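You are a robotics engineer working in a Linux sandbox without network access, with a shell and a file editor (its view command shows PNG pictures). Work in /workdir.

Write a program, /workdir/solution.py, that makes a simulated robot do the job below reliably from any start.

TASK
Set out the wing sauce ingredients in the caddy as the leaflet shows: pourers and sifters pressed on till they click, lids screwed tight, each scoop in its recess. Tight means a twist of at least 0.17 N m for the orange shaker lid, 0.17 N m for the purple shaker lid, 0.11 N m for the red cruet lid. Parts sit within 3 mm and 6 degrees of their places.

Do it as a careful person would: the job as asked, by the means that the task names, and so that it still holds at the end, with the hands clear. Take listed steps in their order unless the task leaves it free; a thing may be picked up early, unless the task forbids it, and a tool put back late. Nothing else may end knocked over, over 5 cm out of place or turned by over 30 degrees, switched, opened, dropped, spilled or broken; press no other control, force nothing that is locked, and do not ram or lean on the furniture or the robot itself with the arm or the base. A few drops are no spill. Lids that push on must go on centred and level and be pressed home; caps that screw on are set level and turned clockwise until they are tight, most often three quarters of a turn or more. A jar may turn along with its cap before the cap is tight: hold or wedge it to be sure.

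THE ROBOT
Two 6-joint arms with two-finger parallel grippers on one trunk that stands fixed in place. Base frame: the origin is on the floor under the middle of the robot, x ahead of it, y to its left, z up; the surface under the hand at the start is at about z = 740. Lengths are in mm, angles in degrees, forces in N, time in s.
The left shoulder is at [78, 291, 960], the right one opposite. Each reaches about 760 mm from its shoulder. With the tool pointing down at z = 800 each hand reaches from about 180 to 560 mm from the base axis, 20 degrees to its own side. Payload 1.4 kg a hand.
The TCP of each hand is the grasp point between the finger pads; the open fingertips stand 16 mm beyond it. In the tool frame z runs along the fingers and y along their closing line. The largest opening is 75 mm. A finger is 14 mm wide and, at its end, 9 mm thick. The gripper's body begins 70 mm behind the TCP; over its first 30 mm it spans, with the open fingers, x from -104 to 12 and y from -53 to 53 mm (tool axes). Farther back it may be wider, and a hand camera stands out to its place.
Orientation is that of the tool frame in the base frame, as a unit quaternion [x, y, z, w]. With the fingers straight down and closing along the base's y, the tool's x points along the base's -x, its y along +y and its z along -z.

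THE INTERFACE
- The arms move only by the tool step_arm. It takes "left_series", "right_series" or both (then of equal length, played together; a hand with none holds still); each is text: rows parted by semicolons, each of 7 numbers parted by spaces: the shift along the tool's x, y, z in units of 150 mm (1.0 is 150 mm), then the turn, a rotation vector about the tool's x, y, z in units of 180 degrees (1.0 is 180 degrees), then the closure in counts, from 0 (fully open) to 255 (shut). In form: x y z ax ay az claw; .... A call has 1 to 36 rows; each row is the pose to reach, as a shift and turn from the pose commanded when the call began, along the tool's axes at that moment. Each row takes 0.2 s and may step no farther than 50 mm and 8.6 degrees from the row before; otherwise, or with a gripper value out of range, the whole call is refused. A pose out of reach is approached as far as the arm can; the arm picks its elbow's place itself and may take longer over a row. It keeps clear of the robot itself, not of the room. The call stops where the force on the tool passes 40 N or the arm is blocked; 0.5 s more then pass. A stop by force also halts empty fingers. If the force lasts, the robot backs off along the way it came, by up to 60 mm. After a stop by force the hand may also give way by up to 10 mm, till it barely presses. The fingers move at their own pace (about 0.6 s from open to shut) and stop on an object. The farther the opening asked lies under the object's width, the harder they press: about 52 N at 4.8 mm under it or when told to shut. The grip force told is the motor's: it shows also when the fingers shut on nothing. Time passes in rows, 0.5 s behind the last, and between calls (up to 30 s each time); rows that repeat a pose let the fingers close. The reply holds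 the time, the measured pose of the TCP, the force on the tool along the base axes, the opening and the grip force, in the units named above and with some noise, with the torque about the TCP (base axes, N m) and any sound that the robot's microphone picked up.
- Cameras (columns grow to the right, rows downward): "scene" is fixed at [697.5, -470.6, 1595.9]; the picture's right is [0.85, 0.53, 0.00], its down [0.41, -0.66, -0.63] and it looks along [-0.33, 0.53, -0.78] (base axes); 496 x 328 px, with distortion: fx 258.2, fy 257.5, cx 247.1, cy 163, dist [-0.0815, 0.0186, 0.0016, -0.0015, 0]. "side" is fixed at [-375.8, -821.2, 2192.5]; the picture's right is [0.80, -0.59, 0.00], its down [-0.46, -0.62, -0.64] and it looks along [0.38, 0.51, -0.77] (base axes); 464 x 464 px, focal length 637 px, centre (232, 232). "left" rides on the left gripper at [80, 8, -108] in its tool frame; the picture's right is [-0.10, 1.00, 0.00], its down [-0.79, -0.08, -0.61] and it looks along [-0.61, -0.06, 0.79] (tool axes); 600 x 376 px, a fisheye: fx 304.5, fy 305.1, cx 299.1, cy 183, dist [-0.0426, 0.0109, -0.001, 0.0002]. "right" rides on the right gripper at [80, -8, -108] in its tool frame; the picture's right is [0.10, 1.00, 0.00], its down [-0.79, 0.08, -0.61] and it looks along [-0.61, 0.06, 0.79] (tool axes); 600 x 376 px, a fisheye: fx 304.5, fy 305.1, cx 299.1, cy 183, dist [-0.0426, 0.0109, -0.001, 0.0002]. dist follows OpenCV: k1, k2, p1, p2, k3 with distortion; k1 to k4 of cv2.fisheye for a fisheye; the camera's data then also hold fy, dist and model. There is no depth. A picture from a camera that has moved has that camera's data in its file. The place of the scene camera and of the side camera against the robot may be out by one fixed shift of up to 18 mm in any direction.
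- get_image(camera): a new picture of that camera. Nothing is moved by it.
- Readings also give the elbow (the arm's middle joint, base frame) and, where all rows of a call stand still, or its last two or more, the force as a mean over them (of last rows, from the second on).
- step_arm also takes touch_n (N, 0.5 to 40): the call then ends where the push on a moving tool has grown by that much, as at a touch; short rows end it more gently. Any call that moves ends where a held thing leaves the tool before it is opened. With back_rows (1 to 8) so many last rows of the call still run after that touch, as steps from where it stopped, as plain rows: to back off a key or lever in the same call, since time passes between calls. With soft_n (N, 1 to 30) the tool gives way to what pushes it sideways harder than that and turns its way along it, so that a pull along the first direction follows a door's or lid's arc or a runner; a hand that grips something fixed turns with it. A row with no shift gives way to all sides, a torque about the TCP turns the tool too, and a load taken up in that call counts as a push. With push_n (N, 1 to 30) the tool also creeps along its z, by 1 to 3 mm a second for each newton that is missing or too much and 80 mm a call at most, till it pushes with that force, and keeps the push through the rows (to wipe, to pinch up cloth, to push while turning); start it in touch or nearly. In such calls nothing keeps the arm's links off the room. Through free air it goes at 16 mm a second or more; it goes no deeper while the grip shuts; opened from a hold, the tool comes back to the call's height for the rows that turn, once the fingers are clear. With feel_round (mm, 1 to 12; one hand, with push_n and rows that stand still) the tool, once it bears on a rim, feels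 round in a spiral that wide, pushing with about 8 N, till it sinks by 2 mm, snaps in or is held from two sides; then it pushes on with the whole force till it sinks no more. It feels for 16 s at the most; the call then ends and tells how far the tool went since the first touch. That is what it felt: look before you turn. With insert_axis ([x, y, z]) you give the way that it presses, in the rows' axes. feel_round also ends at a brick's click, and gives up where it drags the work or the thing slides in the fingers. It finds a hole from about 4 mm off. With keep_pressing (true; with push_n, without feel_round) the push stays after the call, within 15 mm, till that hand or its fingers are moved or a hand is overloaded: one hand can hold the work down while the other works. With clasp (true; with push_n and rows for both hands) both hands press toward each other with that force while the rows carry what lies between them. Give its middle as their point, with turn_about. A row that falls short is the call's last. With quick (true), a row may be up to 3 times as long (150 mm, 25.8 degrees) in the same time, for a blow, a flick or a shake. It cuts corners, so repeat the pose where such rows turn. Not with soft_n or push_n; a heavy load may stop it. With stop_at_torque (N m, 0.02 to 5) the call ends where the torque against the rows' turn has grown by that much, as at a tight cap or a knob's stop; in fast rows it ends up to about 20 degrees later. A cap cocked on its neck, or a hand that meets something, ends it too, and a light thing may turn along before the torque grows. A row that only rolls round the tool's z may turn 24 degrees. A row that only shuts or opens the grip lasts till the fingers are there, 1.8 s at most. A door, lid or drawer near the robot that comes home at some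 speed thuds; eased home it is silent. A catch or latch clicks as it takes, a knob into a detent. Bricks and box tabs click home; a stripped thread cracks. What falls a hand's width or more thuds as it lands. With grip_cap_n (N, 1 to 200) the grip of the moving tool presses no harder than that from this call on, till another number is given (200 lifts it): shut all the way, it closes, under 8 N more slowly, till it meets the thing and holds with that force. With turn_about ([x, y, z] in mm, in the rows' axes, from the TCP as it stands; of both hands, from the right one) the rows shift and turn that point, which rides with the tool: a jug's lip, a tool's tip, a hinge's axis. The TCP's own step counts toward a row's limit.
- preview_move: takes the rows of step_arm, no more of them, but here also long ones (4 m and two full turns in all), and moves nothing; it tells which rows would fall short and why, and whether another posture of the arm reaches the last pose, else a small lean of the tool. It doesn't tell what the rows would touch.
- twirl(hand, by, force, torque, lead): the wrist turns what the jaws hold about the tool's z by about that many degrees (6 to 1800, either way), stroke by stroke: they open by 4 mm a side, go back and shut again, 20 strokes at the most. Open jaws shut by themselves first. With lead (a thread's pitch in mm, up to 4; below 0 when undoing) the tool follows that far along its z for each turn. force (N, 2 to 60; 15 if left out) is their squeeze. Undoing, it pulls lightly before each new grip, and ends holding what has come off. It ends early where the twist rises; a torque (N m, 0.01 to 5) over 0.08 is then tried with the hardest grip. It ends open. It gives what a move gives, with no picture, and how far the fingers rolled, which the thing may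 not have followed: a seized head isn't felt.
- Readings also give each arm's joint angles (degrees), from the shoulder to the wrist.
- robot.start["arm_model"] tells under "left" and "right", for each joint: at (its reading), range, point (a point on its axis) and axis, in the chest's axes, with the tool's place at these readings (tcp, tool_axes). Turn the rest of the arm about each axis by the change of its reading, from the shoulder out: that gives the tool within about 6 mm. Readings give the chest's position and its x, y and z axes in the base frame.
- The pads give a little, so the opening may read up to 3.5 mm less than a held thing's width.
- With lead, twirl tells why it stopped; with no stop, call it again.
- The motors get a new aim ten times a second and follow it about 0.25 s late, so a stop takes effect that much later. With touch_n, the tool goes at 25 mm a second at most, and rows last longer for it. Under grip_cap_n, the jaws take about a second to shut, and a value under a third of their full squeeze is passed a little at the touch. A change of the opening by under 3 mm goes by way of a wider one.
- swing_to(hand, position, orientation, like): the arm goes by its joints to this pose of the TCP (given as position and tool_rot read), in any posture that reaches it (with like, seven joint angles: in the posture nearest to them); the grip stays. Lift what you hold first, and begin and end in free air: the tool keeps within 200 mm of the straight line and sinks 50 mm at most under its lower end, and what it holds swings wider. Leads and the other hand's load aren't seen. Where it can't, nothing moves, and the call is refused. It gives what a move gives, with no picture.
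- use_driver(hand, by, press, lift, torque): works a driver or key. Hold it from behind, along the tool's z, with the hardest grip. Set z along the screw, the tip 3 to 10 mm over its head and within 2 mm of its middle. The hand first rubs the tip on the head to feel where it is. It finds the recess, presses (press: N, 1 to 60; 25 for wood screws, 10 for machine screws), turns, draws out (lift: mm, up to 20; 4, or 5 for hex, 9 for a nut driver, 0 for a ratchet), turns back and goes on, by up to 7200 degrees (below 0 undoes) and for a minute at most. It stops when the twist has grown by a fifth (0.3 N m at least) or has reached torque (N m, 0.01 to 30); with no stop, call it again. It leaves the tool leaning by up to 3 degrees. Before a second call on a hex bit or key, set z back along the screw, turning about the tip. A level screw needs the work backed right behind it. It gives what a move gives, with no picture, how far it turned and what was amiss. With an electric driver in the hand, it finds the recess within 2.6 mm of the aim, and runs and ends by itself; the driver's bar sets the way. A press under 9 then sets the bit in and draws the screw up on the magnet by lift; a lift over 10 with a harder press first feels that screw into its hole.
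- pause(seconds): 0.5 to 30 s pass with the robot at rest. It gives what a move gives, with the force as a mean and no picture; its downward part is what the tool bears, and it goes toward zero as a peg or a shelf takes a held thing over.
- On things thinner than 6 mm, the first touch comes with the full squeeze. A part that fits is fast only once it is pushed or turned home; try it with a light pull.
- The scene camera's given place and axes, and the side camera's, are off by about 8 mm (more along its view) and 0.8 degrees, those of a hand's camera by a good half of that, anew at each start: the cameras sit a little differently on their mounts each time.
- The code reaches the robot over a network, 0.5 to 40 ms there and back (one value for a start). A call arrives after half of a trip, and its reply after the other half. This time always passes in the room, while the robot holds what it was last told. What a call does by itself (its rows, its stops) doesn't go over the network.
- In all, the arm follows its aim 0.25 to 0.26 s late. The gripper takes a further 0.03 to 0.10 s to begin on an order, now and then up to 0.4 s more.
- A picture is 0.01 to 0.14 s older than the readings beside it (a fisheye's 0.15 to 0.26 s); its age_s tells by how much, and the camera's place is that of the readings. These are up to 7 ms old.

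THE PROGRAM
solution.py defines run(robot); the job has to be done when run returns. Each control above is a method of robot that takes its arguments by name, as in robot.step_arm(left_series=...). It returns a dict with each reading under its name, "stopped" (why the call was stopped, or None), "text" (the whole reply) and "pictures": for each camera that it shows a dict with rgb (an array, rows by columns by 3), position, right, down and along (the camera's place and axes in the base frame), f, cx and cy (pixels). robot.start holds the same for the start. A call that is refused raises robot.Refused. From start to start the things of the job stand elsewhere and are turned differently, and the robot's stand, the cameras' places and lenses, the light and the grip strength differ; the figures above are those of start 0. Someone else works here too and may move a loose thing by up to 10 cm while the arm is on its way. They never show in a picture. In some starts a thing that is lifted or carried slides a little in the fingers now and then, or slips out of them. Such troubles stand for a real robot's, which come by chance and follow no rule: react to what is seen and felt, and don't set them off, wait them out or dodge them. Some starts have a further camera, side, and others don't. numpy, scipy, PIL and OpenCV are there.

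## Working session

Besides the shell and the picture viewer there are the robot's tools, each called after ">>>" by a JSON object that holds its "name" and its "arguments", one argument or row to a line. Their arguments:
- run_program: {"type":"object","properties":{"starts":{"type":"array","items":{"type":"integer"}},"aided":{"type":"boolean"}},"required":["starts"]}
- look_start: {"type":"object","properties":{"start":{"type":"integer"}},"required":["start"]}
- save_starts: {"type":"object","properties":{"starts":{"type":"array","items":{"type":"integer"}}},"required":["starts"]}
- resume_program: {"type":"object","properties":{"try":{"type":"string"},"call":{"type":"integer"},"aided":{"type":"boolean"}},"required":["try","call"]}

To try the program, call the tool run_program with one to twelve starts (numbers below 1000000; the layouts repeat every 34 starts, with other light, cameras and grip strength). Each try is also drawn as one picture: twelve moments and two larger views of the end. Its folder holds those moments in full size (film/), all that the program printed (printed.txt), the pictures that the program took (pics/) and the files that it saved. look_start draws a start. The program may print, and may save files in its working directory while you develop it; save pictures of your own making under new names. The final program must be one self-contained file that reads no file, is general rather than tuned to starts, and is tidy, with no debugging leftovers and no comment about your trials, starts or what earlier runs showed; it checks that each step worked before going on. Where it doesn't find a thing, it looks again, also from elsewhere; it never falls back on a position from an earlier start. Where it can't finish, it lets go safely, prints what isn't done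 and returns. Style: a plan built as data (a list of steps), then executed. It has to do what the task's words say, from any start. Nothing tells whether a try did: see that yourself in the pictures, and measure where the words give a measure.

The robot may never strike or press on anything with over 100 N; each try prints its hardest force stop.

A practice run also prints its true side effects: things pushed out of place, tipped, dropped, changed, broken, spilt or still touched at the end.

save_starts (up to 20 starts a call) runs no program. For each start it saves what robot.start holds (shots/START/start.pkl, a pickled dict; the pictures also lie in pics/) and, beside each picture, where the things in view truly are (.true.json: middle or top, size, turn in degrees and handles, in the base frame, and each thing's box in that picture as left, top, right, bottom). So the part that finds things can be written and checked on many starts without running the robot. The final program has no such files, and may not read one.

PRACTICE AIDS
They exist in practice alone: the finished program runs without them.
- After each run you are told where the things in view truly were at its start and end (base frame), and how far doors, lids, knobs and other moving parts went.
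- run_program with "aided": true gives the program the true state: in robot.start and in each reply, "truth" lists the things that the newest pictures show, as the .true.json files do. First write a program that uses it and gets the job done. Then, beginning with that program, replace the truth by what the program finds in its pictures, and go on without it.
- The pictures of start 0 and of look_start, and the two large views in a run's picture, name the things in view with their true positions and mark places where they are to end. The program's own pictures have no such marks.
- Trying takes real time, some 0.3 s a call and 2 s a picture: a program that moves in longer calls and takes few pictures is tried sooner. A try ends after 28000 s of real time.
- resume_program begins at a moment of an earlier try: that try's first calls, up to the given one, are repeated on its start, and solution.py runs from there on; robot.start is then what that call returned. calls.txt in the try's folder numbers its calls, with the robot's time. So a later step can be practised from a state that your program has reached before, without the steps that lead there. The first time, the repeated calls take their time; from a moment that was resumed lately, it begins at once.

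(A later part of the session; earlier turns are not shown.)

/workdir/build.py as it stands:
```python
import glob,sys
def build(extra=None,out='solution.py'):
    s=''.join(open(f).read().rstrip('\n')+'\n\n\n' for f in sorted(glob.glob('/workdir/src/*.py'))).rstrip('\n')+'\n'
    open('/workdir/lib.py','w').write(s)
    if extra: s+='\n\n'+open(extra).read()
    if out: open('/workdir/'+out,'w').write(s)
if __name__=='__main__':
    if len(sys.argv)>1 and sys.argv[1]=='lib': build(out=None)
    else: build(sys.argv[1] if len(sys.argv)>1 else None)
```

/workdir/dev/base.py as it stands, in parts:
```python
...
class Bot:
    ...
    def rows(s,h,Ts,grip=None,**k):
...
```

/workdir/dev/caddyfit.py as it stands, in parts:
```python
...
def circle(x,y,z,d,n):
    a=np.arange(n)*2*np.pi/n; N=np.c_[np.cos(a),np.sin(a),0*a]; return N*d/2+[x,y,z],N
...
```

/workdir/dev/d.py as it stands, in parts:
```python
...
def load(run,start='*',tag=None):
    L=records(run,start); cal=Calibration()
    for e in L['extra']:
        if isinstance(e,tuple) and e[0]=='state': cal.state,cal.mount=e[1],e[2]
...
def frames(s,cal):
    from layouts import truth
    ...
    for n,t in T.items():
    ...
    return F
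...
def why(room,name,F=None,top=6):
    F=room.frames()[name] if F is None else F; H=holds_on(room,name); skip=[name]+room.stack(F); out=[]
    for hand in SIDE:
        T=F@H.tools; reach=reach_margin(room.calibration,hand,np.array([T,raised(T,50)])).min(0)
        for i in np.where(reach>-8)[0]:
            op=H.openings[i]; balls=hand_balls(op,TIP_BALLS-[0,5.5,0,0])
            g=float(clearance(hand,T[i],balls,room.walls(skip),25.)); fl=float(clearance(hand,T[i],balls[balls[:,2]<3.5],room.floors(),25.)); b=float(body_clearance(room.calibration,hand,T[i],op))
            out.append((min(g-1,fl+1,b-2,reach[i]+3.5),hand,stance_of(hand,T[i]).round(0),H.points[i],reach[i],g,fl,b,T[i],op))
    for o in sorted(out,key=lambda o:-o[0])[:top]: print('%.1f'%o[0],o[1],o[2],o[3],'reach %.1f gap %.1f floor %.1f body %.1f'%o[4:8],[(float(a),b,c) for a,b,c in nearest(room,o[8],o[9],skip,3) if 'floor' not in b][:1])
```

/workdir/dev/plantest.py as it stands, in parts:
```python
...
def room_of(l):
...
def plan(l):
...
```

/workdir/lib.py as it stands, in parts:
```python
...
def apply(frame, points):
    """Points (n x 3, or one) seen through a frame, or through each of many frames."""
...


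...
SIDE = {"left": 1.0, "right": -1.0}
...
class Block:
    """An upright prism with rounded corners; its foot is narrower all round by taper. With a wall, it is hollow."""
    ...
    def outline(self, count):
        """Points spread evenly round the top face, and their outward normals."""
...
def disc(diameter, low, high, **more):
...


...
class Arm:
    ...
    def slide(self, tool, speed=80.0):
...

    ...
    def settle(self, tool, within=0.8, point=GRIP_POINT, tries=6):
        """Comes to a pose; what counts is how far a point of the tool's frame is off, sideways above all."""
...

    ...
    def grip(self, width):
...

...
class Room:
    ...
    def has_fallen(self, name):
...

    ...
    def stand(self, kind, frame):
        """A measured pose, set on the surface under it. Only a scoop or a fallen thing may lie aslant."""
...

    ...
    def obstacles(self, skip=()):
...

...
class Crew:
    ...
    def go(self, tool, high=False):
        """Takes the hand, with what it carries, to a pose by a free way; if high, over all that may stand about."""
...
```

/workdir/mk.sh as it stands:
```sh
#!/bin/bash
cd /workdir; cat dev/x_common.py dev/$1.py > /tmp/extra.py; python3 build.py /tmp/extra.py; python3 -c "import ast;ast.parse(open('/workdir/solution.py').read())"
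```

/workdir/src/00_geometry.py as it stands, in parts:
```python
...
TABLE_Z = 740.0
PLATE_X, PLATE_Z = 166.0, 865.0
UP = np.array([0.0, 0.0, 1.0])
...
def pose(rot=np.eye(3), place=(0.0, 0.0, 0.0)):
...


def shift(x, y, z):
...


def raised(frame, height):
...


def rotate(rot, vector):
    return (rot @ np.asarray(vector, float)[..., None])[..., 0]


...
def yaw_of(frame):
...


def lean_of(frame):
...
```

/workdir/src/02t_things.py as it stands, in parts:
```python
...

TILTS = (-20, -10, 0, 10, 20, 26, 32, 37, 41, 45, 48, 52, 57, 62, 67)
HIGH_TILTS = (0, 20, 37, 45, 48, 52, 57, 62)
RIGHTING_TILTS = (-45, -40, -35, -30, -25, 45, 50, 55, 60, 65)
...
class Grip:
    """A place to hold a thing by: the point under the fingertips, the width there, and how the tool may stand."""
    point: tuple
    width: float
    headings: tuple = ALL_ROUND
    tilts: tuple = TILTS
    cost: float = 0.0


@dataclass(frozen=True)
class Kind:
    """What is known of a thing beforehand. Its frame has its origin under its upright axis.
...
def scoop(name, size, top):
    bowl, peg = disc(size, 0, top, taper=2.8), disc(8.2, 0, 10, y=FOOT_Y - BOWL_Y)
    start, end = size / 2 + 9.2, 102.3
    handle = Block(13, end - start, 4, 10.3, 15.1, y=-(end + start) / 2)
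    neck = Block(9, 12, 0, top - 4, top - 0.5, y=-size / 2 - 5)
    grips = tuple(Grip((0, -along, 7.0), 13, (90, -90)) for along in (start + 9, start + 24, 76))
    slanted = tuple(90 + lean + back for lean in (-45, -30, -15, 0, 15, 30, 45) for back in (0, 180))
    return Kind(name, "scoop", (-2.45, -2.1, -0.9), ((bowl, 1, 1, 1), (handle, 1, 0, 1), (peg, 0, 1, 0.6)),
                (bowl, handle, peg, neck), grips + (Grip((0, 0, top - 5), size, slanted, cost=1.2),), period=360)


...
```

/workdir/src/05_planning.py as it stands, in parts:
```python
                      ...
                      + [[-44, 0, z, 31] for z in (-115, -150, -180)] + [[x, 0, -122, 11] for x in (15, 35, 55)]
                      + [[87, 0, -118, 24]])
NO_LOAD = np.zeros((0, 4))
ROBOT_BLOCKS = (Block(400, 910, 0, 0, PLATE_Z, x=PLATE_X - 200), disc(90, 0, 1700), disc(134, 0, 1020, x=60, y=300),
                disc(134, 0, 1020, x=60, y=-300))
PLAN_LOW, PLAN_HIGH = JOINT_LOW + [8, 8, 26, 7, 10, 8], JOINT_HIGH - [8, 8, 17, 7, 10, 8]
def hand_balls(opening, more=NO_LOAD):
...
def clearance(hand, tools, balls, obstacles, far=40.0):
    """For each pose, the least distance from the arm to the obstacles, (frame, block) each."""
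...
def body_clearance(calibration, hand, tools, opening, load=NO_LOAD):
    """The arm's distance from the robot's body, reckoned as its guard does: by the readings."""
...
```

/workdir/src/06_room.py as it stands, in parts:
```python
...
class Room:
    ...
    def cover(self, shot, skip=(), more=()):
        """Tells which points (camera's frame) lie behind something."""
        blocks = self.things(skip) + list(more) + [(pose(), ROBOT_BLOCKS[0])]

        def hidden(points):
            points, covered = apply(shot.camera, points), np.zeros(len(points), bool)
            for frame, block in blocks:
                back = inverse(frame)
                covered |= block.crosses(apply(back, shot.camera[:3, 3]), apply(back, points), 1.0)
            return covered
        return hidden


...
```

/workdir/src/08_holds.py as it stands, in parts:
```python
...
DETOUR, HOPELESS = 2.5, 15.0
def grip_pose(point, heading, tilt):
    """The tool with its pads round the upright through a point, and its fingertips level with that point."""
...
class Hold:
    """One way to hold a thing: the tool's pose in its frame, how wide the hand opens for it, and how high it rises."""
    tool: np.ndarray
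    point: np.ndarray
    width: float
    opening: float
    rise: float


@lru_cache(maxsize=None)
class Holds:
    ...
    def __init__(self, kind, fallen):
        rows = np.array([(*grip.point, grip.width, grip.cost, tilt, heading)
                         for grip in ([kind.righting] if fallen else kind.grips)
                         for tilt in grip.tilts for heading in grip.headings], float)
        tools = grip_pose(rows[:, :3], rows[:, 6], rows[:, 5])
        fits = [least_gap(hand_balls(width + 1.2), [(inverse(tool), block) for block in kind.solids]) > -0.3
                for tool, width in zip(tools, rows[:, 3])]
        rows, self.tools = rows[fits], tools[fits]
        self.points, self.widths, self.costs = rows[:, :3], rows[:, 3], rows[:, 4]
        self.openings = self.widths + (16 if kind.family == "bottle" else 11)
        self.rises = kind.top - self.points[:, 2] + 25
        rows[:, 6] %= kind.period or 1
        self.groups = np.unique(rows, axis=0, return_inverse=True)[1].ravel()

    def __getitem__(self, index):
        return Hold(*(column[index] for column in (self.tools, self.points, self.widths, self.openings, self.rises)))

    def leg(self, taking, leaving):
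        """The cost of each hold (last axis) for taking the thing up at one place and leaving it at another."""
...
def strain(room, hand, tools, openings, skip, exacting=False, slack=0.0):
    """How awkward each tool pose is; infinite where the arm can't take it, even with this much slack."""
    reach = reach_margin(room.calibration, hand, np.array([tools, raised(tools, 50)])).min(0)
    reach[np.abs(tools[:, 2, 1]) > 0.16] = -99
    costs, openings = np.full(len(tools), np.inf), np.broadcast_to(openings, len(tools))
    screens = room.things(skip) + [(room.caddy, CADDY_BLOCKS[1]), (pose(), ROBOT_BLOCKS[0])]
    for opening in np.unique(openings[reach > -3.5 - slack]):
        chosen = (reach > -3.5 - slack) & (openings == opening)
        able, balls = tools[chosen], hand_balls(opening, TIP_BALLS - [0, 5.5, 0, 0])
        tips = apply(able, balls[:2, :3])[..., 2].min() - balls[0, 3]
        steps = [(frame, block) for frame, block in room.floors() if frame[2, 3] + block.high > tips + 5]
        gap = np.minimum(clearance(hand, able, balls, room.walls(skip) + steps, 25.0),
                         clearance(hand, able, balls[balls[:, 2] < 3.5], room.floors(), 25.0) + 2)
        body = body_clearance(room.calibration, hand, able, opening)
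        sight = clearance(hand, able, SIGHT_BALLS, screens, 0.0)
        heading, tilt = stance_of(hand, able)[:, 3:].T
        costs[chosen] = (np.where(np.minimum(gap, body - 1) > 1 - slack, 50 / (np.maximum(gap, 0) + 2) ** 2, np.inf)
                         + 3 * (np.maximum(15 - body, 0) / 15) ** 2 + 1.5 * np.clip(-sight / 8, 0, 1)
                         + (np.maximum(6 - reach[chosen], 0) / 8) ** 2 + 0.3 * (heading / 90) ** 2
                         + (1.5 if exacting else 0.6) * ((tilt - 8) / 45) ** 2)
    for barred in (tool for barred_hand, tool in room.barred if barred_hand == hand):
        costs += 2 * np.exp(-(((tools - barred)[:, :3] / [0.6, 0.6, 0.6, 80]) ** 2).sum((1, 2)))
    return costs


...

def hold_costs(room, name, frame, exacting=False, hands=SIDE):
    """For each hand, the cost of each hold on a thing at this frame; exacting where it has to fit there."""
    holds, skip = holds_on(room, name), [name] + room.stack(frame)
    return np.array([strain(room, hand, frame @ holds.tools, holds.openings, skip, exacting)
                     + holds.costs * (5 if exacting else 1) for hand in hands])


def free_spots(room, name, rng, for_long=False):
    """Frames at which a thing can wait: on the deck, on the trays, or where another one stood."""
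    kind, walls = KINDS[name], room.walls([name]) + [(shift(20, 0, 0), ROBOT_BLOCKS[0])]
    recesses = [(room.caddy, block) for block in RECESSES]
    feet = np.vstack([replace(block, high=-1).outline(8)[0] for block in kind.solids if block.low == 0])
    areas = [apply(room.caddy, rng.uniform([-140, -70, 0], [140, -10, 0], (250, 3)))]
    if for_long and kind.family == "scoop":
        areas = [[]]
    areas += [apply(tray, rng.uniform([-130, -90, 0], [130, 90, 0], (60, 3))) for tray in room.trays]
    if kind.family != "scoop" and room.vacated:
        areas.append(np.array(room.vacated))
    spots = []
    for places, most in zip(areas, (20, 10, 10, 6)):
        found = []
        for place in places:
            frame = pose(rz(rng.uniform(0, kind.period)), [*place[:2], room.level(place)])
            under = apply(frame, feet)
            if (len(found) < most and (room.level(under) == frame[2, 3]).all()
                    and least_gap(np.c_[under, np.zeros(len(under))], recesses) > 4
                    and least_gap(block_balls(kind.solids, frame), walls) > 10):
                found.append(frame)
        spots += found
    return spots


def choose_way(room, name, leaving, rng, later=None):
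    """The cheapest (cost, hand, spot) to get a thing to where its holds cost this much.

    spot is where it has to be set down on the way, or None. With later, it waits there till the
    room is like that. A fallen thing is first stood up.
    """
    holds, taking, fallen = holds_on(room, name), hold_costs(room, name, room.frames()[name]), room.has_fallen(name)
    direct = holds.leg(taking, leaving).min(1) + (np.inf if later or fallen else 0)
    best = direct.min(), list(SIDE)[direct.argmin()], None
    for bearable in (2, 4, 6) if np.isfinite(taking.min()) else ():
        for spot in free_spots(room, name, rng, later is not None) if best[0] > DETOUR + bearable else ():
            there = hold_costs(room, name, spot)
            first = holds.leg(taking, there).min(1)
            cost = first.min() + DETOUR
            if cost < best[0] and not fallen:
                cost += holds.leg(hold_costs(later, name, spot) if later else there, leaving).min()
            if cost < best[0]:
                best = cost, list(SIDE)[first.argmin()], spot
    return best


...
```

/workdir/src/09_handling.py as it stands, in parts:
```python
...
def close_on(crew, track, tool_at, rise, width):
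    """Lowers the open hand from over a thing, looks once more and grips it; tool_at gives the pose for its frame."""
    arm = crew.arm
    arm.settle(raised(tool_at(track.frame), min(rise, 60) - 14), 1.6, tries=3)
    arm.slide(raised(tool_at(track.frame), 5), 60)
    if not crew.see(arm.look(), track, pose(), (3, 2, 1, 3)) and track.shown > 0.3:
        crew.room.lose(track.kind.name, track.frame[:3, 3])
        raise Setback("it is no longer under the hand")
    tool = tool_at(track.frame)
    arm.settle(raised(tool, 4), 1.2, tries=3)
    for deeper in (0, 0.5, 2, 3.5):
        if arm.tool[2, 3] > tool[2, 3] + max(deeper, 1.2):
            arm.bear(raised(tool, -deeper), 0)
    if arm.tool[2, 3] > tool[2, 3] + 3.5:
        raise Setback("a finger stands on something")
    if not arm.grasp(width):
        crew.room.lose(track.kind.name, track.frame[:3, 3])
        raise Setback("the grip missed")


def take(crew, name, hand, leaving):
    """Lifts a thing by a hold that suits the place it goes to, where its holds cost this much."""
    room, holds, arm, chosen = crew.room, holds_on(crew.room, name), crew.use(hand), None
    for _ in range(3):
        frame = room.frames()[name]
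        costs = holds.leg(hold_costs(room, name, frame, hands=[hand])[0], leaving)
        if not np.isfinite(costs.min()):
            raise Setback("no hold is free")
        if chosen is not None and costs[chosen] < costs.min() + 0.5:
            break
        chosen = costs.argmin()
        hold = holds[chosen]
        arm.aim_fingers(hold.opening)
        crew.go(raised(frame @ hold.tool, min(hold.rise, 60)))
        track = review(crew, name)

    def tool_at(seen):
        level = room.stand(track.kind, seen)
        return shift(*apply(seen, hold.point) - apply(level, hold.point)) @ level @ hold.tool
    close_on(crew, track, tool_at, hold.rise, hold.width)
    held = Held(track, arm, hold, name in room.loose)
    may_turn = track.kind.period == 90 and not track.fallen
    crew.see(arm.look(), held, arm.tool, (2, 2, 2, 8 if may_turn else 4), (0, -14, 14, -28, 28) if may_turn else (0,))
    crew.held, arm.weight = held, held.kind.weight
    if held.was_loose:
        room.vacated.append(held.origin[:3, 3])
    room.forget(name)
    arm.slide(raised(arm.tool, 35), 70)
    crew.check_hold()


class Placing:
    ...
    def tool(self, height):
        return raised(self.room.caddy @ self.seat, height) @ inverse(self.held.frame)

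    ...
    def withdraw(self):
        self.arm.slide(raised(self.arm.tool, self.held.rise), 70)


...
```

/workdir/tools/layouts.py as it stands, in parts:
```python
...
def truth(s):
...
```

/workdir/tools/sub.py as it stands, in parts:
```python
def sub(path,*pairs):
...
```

```bash
cd /workdir && PYTHONPATH=$PYTHONPATH:/workdir/tools python3 - <<'E'
from sub import sub
sub('src/00_geometry.py','PLATE_X, PLATE_Z = 166.0, 865.0','PLATE_X, PLATE_Z = 163.5, 861.0',
'''def rotate(rot, vector):''','''def lifted(frame, height):
    """Raised; close to the robot's plate, which overhangs the table, on a slant away from it."""
    slant = np.clip((PLATE_X + 52 - frame[..., 0, 3]) / 100, 0, 0.35)
    return pose(place=height * (UP + slant[..., None] * [1, 0, 0])) @ frame


def rotate(rot, vector):''')
sub('src/05_planning.py','+ [[87, 0, -118, 24]])','+ [[87, y, -118, 19] for y in (-8, 8)])',
'''ROBOT_BLOCKS = (Block(400, 910, 0, 0, PLATE_Z, x=PLATE_X - 200), disc(90, 0, 1700), disc(134, 0, 1020, x=60, y=300),
                disc(134, 0, 1020, x=60, y=-300))''',
'''PLATE = Block(400, 900, 0, PLATE_Z - 69, PLATE_Z, x=PLATE_X - 200)
ROBOT_BLOCKS = (PLATE, disc(90, 0, 1700), disc(134, PLATE_Z, 1020, x=60, y=300), disc(134, PLATE_Z, 1020, x=60, y=-300))''')
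sub('src/06_room.py','[(pose(), ROBOT_BLOCKS[0])]','[(pose(), PLATE)]')
sub('src/08_holds.py','(pose(), ROBOT_BLOCKS[0])]','(pose(), PLATE)]','[(shift(20, 0, 0), ROBOT_BLOCKS[0])]','[(shift(45, 0, -60), PLATE)]',
'np.array([tools, raised(tools, 50)])).min(0)','np.array([tools, lifted(tools, 50)])).min(0)',
'body = body_clearance(room.calibration, hand, able, opening)','body = body_clearance(room.calibration, hand, np.array([lifted(able, up) for up in (0, 32, 55)]), opening).min(0)')
sub('src/02t_things.py','TILTS = (-20, -10, 0, 10,','TILTS = (-30, -20, -10, 0, 10,','HIGH_TILTS = (0, 20,','HIGH_TILTS = (-15, 0, 20,')
sub('src/09_handling.py','arm.settle(raised(tool_at(track.frame), min(rise, 60) - 14)','arm.settle(lifted(tool_at(track.frame), min(rise, 60) - 14)',
'crew.go(raised(frame @ hold.tool, min(hold.rise, 60)))','crew.go(lifted(frame @ hold.tool, min(hold.rise, 60)))',
'arm.slide(raised(arm.tool, 35), 70)','arm.slide(lifted(arm.tool, 35), 70)',
'return raised(self.room.caddy @ self.seat, height) @','return lifted(self.room.caddy @ self.seat, height) @',
'self.arm.slide(raised(self.arm.tool, self.held.rise), 70)','self.arm.slide(lifted(self.arm.tool, self.held.rise), 70)')
sub('dev/d.py',"b=float(body_clearance(room.calibration,hand,T[i],op))","b=float(body_clearance(room.calibration,hand,np.array([lifted(T[i],u) for u in (0,32,55)]),op).min())")
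E
./py <<'E'
sys.path.insert(0,'/workdir/dev')
from plantest import room_of
for l,n in ((11,'beige pourer'),(23,'beige pourer'),(28,'teaspoon scoop'),(10,'ginger shaker'),(33,'teaspoon scoop')):
    room=room_of(l); print(l,n,room.loose[n][:3,3].round(0),yaw_of(room.loose[n]).round(0),lean_of(room.loose[n]).round(0), hold_costs(room,n,room.loose[n]).min(1).round(1)); why(room,n,top=4)
D=pickle.load(open('/workdir/runs/036_start0/guard.pkl','rb'))
g=np.array([float(clearance('right',d[0],hand_balls(41.8),[(pose(),b) for b in ROBOT_BLOCKS])) for d in D if d[0] is not None])
print(np.percentile(g,[0,10,50,90,97,100]).round(1))
for d in D:
    if d[0] is not None and (x:=float(clearance('right',d[0],hand_balls(41.8),[(pose(),b) for b in ROBOT_BLOCKS])))>1.5: print(d[1],d[3],d[4],d[0][:3,3].round(0),round(x,1))
E
```

```text
11 beige pourer [173. -63. 740.] -177.0 0.0 [4.6 4.5]
5.4 left [175. -63. 774.  75. -15.] [ 0.   0.  16.5] reach 24.4 gap 6.4 floor 16.2 body 8.8 [(6.4, 'rim', [-4.0, -17.0, 11.0, 4.0])]
5.4 right [175. -63. 774. -61. -15.] [ 0.   0.  16.5] reach 32.4 gap 6.4 floor 16.2 body 8.8 [(6.4, 'rim', [-4.0, -17.0, 11.0, 4.0])]
4.8 right [175. -63. 774. -71. -15.] [ 0.   0.  16.5] reach 34.0 gap 6.0 floor 16.2 body 6.8 [(6.0, 'rim', [-4.0, 17.0, 11.0, 4.0])]
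4.8 left [175. -63. 774.  65. -15.] [ 0.   0.  16.5] reach 19.9 gap 6.0 floor 16.2 body 6.8 [(6.0, 'rim', [-4.0, 17.0, 11.0, 4.0])]
23 beige pourer [ 183. -124.  740.] -36.0 0.0 [2.5 2.3]
15.3 right [ 185. -124.  774.  -51.  -15.] [ 0.   0.  16.5] reach 28.9 gap 22.1 floor 14.5 body 17.3 [(22.1, 'rim', [-32.0, -22.0, 3.0, 2.0])]
15.3 left [ 185. -124.  774.   78.  -15.] [ 0.   0.  16.5] reach 14.8 gap 22.1 floor 14.5 body 17.3 [(22.1, 'rim', [-32.0, -22.0, 3.0, 2.0])]
13.8 right [ 185. -124.  774.  -61.  -15.] [ 0.   0.  16.5] reach 25.9 gap 17.3 floor 12.8 body 16.7 [(17.3, 'rim', [-32.0, -22.0, 3.0, 2.0])]
12.0 left [ 185. -124.  774.   68.  -15.] [ 0.   0.  16.5] reach 8.5 gap 17.3 floor 12.8 body 16.7 [(17.3, 'rim', [-32.0, -22.0, 3.0, 2.0])]
28 teaspoon scoop [184.  39. 740.] 17.0 0.0 [inf inf]
-2.8 right [209. -41. 762.  47.  52.] [  0. -76.   7.] reach 6.2 gap 24.2 floor 3.5 body -0.8 []
-3.4 left [207. -37. 764.  -7. -20.] [  0. -76.   7.] reach 0.5 gap 19.0 floor 1.2 body -1.4 [(19.0, 'rim', [-76.0, -32.0, -37.0, 6.0])]
-4.1 right [ 208.  -38.  764. -134.  -30.] [  0. -76.   7.] reach -4.4 gap 5.7 floor -5.1 body 2.6 [(5.7, 'rim', [-86.0, -25.0, -55.0, 12.0])]
-4.9 right [208. -40. 763.  47.  48.] [  0. -76.   7.] reach 7.7 gap 25.0 floor 9.6 body -2.9 []
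10 ginger shaker [190.  96. 740.] 118.0 0.0 [0.3 0.3]
16.1 left [192.  96. 831.  55. -10.] [ 0.  0. 74.] reach 22.9 gap 25.0 floor 25.0 body 18.1 [(77.0, 'blue pourer', [-32.0, -35.0, 3.0, 2.0])]
15.9 right [190.  96. 830. -74.   0.] [ 0.  0. 74.] reach 15.5 gap 25.0 floor 25.0 body 17.9 [(80.2, 'blue pourer', [-32.0, -35.0, 3.0, 2.0])]
15.9 left [190.  96. 830.  55.   0.] [ 0.  0. 74.] reach 27.9 gap 25.0 floor 25.0 body 17.9 [(80.2, 'blue pourer', [-32.0, -35.0, 3.0, 2.0])]
15.8 left [193.  96. 831.  55. -20.] [ 0.  0. 74.] reach 16.4 gap 25.0 floor 25.0 body 17.8 [(67.9, 'blue pourer', [-76.0, -45.0, -37.0, 6.0])]
33 teaspoon scoop [ 430. -304.  740.] 90.0 0.0 [inf inf]
-2.4 right [ 424. -304.  764.    1.   45.] [0. 0. 8.] reach 10.7 gap -1.4 floor 19.5 body 40.0 [(3.3, 'rim', [2.0, 24.0, 11.0, 4.0])]
-2.4 right [ 423. -304.  764.    1.   48.] [0. 0. 8.] reach 8.1 gap -1.4 floor 18.0 body 40.0 [(3.3, 'rim', [2.0, 24.0, 11.0, 4.0])]
-2.4 right [ 424. -304.  765.    1.   41.] [0. 0. 8.] reach 14.4 gap -1.4 floor 20.4 body 40.0 [(3.3, 'rim', [2.0, 24.0, 11.0, 4.0])]
-2.4 right [ 423. -304.  763.    1.   52.] [0. 0. 8.] reach 5.0 gap -1.4 floor 7.3 body 40.0 [(3.3, 'rim', [2.0, 24.0, 11.0, 4.0])]
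[-31.9 -13.6  -3.4  -0.5   0.8   3.8]
(340, -63, 759) 120 37 [226. -63. 759.] 2.1
(340, -63, 759) 140 37 [229. -63. 759.] 3.8
(340, -63, 759) 160 -30 [303. -63. 759.] 2.6
(215, -63, 930) 60 20 [215. -63. 813.] 3.3
```

```bash
cd /workdir && cat >> dev/d.py <<'E'
def plan_view(room,centre,half=150,s=3,tools=(),name='/workdir/tmp/plan.png'):
    img=np.full((2*half*s,2*half*s,3),255,np.uint8)
    def px(P): return np.c_[(centre[1]-P[:,1]+half)*s,(centre[0]-P[:,0]+half)*s].astype(np.int32)
    for F,b in room.obstacles()+[(pose(),PLATE)]:
        if b.width<1500: cv2.polylines(img,[px(apply(F,b.outline(200)[0]))],True,(0,0,0),1)
    for n,F in room.frames().items(): cv2.putText(img,n[:12],tuple(px(F[None,:3,3])[0].tolist()),0,.4,(200,0,0))
    for T,op in tools:
        B=hand_balls(op); P=apply(T,B[:,:3])
        for p,b in zip(px(P),B): cv2.circle(img,tuple(p.tolist()),int(b[3]*s),(0,0,255) if b[2]>0 else (0,160,0),1)
    if name: cv2.imwrite(name,img)
    return img
E
mkdir -p tmp; ./py <<'E'
sys.path.insert(0,'/workdir/dev')
from plantest import room_of
ims=[]
for l,n in ((28,'teaspoon scoop'),(33,'teaspoon scoop')):
    room=room_of(l); ims.append(plan_view(room,room.loose[n][:2,3]+[30,0],110,2,name=None))
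    print([t[:3,3].round(0) for t in room.trays],[yaw_of(t).round(1) for t in room.trays])
cv2.imwrite('/workdir/tmp/plan.png',np.hstack(ims))
sys.path.insert(0,'/workdir/tools')
from layouts import truth
for l in (28,33):
    t=truth(l); print([ (k,v) for k,v in (t.items() if isinstance(t,dict) else enumerate(t)) if 'teaspoon' in str(k)+str(v)][:3])
E
```

```text
[array([ 360., -255.,  740.]), array([360., 375., 740.])] [np.float64(0.0), np.float64(0.0)]
[array([ 504., -173.,  740.]), array([524., 474., 740.])] [np.float64(-1.8), np.float64(177.2)]
[('half teaspoon scoop', {'name': 'half teaspoon scoop', 'centre': [312.0, -225.0, 752.0], 'size': [24.0, 113.0, 16.0], 'yaw': -79.0, 'tilt': 0, 'foot_top_z': [744.0, 760.0], 'box': [-33, 108, 0, 167]}), ('teaspoon scoop', {'name': 'teaspoon scoop', 'centre': [197.0, -3.0, 748.0], 'size': [29.0, 116.0, 16.0], 'yaw': 17.0, 'tilt': 0, 'foot_top_z': [740.0, 756.0], 'box': [-8, 11, 41, 76]})]
[('half teaspoon scoop', {'name': 'half teaspoon scoop', 'centre': [462.0, -143.0, 752.0], 'size': [24.0, 113.0, 16.0], 'yaw': -78.0, 'tilt': 0, 'foot_top_z': [744.0, 760.0], 'box': [21, 191, 53, 227]}), ('teaspoon scoop', {'name': 'teaspoon scoop', 'centre': [480.0, -289.0, 748.0], 'size': [29.0, 116.0, 16.0], 'yaw': 92.0, 'tilt': 0, 'foot_top_z': [740.0, 756.0], 'box': [1, 200, 28, 234]})]
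```

View /workdir/tmp/plan.png

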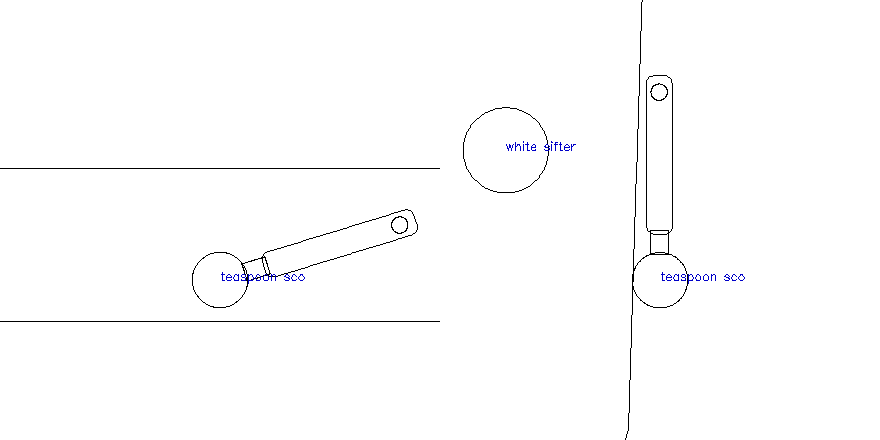

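```bash
cd /workdir && PYTHONPATH=$PYTHONPATH:/workdir/tools python3 - <<'E'
from sub import sub
sub('src/02t_things.py','''    """A place to hold a thing by: the point under the fingertips, the width there, and how the tool may stand."""
''','''    """A place to hold a thing by: the point under the fingertips, the width there, and how the tool may stand.

    dip is how much deeper the fingers go if nothing stops them.
    """
''','''    cost: float = 0.0
''','''    cost: float = 0.0
    dip: float = 0.0
''',
'''    grips = tuple(Grip((0, -along, 7.0), 13, (90, -90)) for along in (start + 9, start + 24, 76))
    slanted = tuple(90 + lean + back for lean in (-45, -30, -15, 0, 15, 30, 45) for back in (0, 180))
    return Kind(name, "scoop", (-2.45, -2.1, -0.9), ((bowl, 1, 1, 1), (handle, 1, 0, 1), (peg, 0, 1, 0.6)),
                (bowl, handle, peg, neck), grips + (Grip((0, 0, top - 5), size, slanted, cost=1.2),), period=360)
''','''    across = (90, -90)
    slanted = tuple(side + lean for lean in (-45, -30, -15, 0, 15, 30, 45) for side in across)
    grips = (*(Grip((0, -along, 7), 13, across) for along in (start + 9, start + 24, 76)),
             Grip((0, -93, 7), 13, across, cost=1.0), Grip((0, 0, top - 5), size, slanted, cost=1.2),
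             *(Grip((0, -along, 13.6), 13, across, (-10, 0, 10), cost=2.0, dip=2.0) for along in (start + 15, 70)))
    return Kind(name, "scoop", (-2.45, -2.1, -0.9), ((bowl, 1, 1, 1), (handle, 1, 0, 1), (peg, 0, 1, 0.6)),
                (bowl, handle, peg, neck), grips, period=360)
''')
sub('src/08_holds.py','''    rise: float
''','''    rise: float
    dip: float
''','rows = np.array([(*grip.point, grip.width, grip.cost, tilt, heading)','rows = np.array([(*grip.point, grip.width, grip.cost, grip.dip, tilt, heading)',
'tools = grip_pose(rows[:, :3], rows[:, 6], rows[:, 5])','tools = grip_pose(rows[:, :3], rows[:, 7], rows[:, 6])',
'self.points, self.widths, self.costs = rows[:, :3], rows[:, 3], rows[:, 4]','self.points, (self.widths, self.costs, self.dips) = rows[:, :3], rows[:, 3:6].T',
'rows[:, 6] %= kind.period or 1','rows[:, 7] %= kind.period or 1',
'''        return Hold(*(column[index] for column in (self.tools, self.points, self.widths, self.openings, self.rises)))
''','''        columns = self.tools, self.points, self.widths, self.openings, self.rises, self.dips
        return Hold(*(column[index] for column in columns))
''',
'def hold_costs(room, name, frame, exacting=False, hands=SIDE):','def hold_costs(room, name, frame, exacting=False, hands=SIDE, slack=0.0):',
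'holds.openings, skip, exacting)','holds.openings, skip, exacting, slack)',
'''def free_spots(''','''def taking_costs(room, name, hands=SIDE):
    """The costs of the holds on a thing where it is; if none is free, the hand may brush what stands round it."""
    costs = partial(hold_costs, room, name, room.frames()[name], hands=hands)
    free = costs()
    return free if np.isfinite(free.min()) else costs(slack=2.5) + DETOUR


def free_spots(''',
'hold_costs(room, name, room.frames()[name]), room.has_fallen(name)','taking_costs(room, name), room.has_fallen(name)')
sub('src/09_handling.py','holds.leg(hold_costs(room, name, frame, hands=[hand])[0], leaving)','holds.leg(taking_costs(room, name, [hand])[0], leaving)',
'return shift(*apply(seen, hold.point) - apply(level, hold.point)) @ level @ hold.tool','return shift(*apply(seen, hold.point) - apply(level, hold.point) - hold.dip * UP) @ level @ hold.tool')
E
./py <<'E'
sys.path.insert(0,'/workdir/dev')
from plantest import room_of
for l,n in ((28,'teaspoon scoop'),(33,'teaspoon scoop')):
    room=room_of(l); print(l,n, hold_costs(room,n,room.loose[n]).min(1).round(1)); why(room,n,top=5)
E
cd dev; (python3 plantest.py 11 28 10 > ../tmp/p1.txt &  python3 plantest.py 23 33 32 > ../tmp/p2.txt; wait); cat ../tmp/p1.txt ../tmp/p2.txt
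```

```text
28 teaspoon scoop [inf 4.2]
2.2 right [214. -57. 762.  49.  52.] [  0. -93.   7.] reach 5.6 gap 12.5 floor 3.5 body 4.2 []
0.1 right [213. -57. 763.  49.  48.] [  0. -93.   7.] reach 6.9 gap 17.5 floor 6.1 body 2.1 []
-1.5 right [213. -56. 763.  49.  45.] [  0. -93.   7.] reach 8.0 gap 23.1 floor 6.8 body 0.5 []
-2.8 right [209. -41. 762.  47.  52.] [  0. -76.   7.] reach 6.2 gap 24.2 floor 3.5 body -0.8 []
-2.8 left [212. -53. 764.  -6. -20.] [  0. -93.   7.] reach -4.8 gap 15.7 floor -3.8 body 3.5 [(15.7, 'rim', [-76.0, -32.0, -37.0, 6.0])]
33 teaspoon scoop [inf  4.]
2.0 right [ 498. -304.  771.    1.   10.] [  0.  -70.   13.6] reach 37.6 gap 3.0 floor 24.2 body 40.0 [(3.4, 'rim', [2.0, 16.0, 11.0, 4.0])]
1.9 right [ 466. -304.  771.    1.   10.] [  0.   -38.05  13.6 ] reach 42.6 gap 2.9 floor 23.9 body 40.0 [(2.9, 'rim', [2.0, 16.0, 11.0, 4.0])]
1.6 right [ 470. -304.  771.    1.  -10.] [  0.   -38.05  13.6 ] reach 8.2 gap 2.6 floor 16.2 body 40.0 [(2.7, 'rim', [-4.0, 16.0, 11.0, 4.0])]
1.3 right [ 500. -304.  770.    1.    0.] [  0.  -70.   13.6] reach 19.3 gap 2.3 floor 20.7 body 40.0 [(2.7, 'rim', [2.0, 16.0, 11.0, 4.0])]
1.2 right [ 468. -304.  770.    1.    0.] [  0.   -38.05  13.6 ] reach 26.4 gap 2.2 floor 20.5 body 40.0 [(2.2, 'rim', [2.0, 16.0, 11.0, 4.0])]
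layout 11 n=15 caddy [332. 170. -91.]
  ginger:l0.2 soy:l0.1 garlic:l0.2 vinega:l0.2 maple:l0.6 blue:r4.0>l0.2 beige:l9.1>l0.2 yellow:l0.8 white:r0.4 purple:r0.4[l1.8 t20 s80] red:[l0.9 t10 s120] orange:r0.9[l3.2 t10 s40] hts:r1.4 TB:r1.8 hTB:l1.8 ts:r1.1  (151s)
layout 28 n=15 caddy [350.  60. -90.]
  ginger:l0.2 garlic:l0.2 soy:l0.1 vinega:l0.1 maple:l0.2 blue:r3.9>l0.2 beige:r0.8 yellow:r0.5 white:r0.3 purple:r0.5[r1.4 t10 s80] red:[r0.9 t10 s120] orange:r0.8[r2.3 t26 s60] ts:r8.7>r0.3 hTB:r0.8 hts:r0.3 TB:r1.0  (115s)
layout 10 n=15 caddy [350. 210. -90.]
  ginger:l0.6 garlic:l0.2 soy:l0.3 vinega:l0.2 maple:l0.2 blue:l1.1 beige:l0.3 yellow:l0.5 white:r0.8 orange:l1.4[l2.6 t10 s60] purple:r0.8[l1.9 t20 s60] red:[l0.9 t10 s120] hTB:l0.4 TB:r1.1 hts:l2.3 ts:l1.0  (53s)
layout 23 n=15 caddy [344.  29. -91.]
  ginger:l0.2 soy:l0.1 garlic:l0.2 vinega:l0.1 maple:l0.3 blue:r0.8 beige:l3.1 yellow:r0.5 white:r1.0 purple:r0.2[r1.3 t10 s100] red:[r0.9 t10 s120] orange:r0.4[r2.2 t26 s60] hTB:r0.8 hts:r0.9 ts:r1.0 TB:r0.4  (63s)
layout 33 n=16 caddy [503.56 166.4  164.43]
  ginger:l0.2 soy:l0.6 vinega:l0.8 maple:l0.3 garlic:l2.4 blue:r2.2 beige:l1.8 yellow:l0.8 white:r0.6 purple:r0.5[l1.1 t10 s100] red:r0.3[l0.9 t10 s120] orange:r1.5[l2.1 t26 s60] hTB:l9.0 hts:r3.4>l0.7 ts:r10.2>l1.4 TB:r6.9>l1.1  (103s)
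layout 32 n=16 caddy [538.55 141.79 -84.25]
  ginger:l0.5 garlic:l0.7 vinega:l0.3 soy:l0.4 maple:l1.0 beige:r4.1>l0.8 blue:r3.6>l0.5 yellow:r4.6>l1.8 white:l4.3>l1.1 orange:l3.7[l5.3 t57 s40] purple:r4.9>l1.1[l3.2 t41 s60] red:r2.3[l2.9 t52 s60] hTB:l0.3 hts:r2.6 ts:r0.8 TB:r0.3  (115s)
```

```bash
cd /workdir && ./mk.sh xf && free -m | head -2
```

```text
               total        used        free      shared  buff/cache   available
Mem:            3987         364        3562          13         293        3622
```

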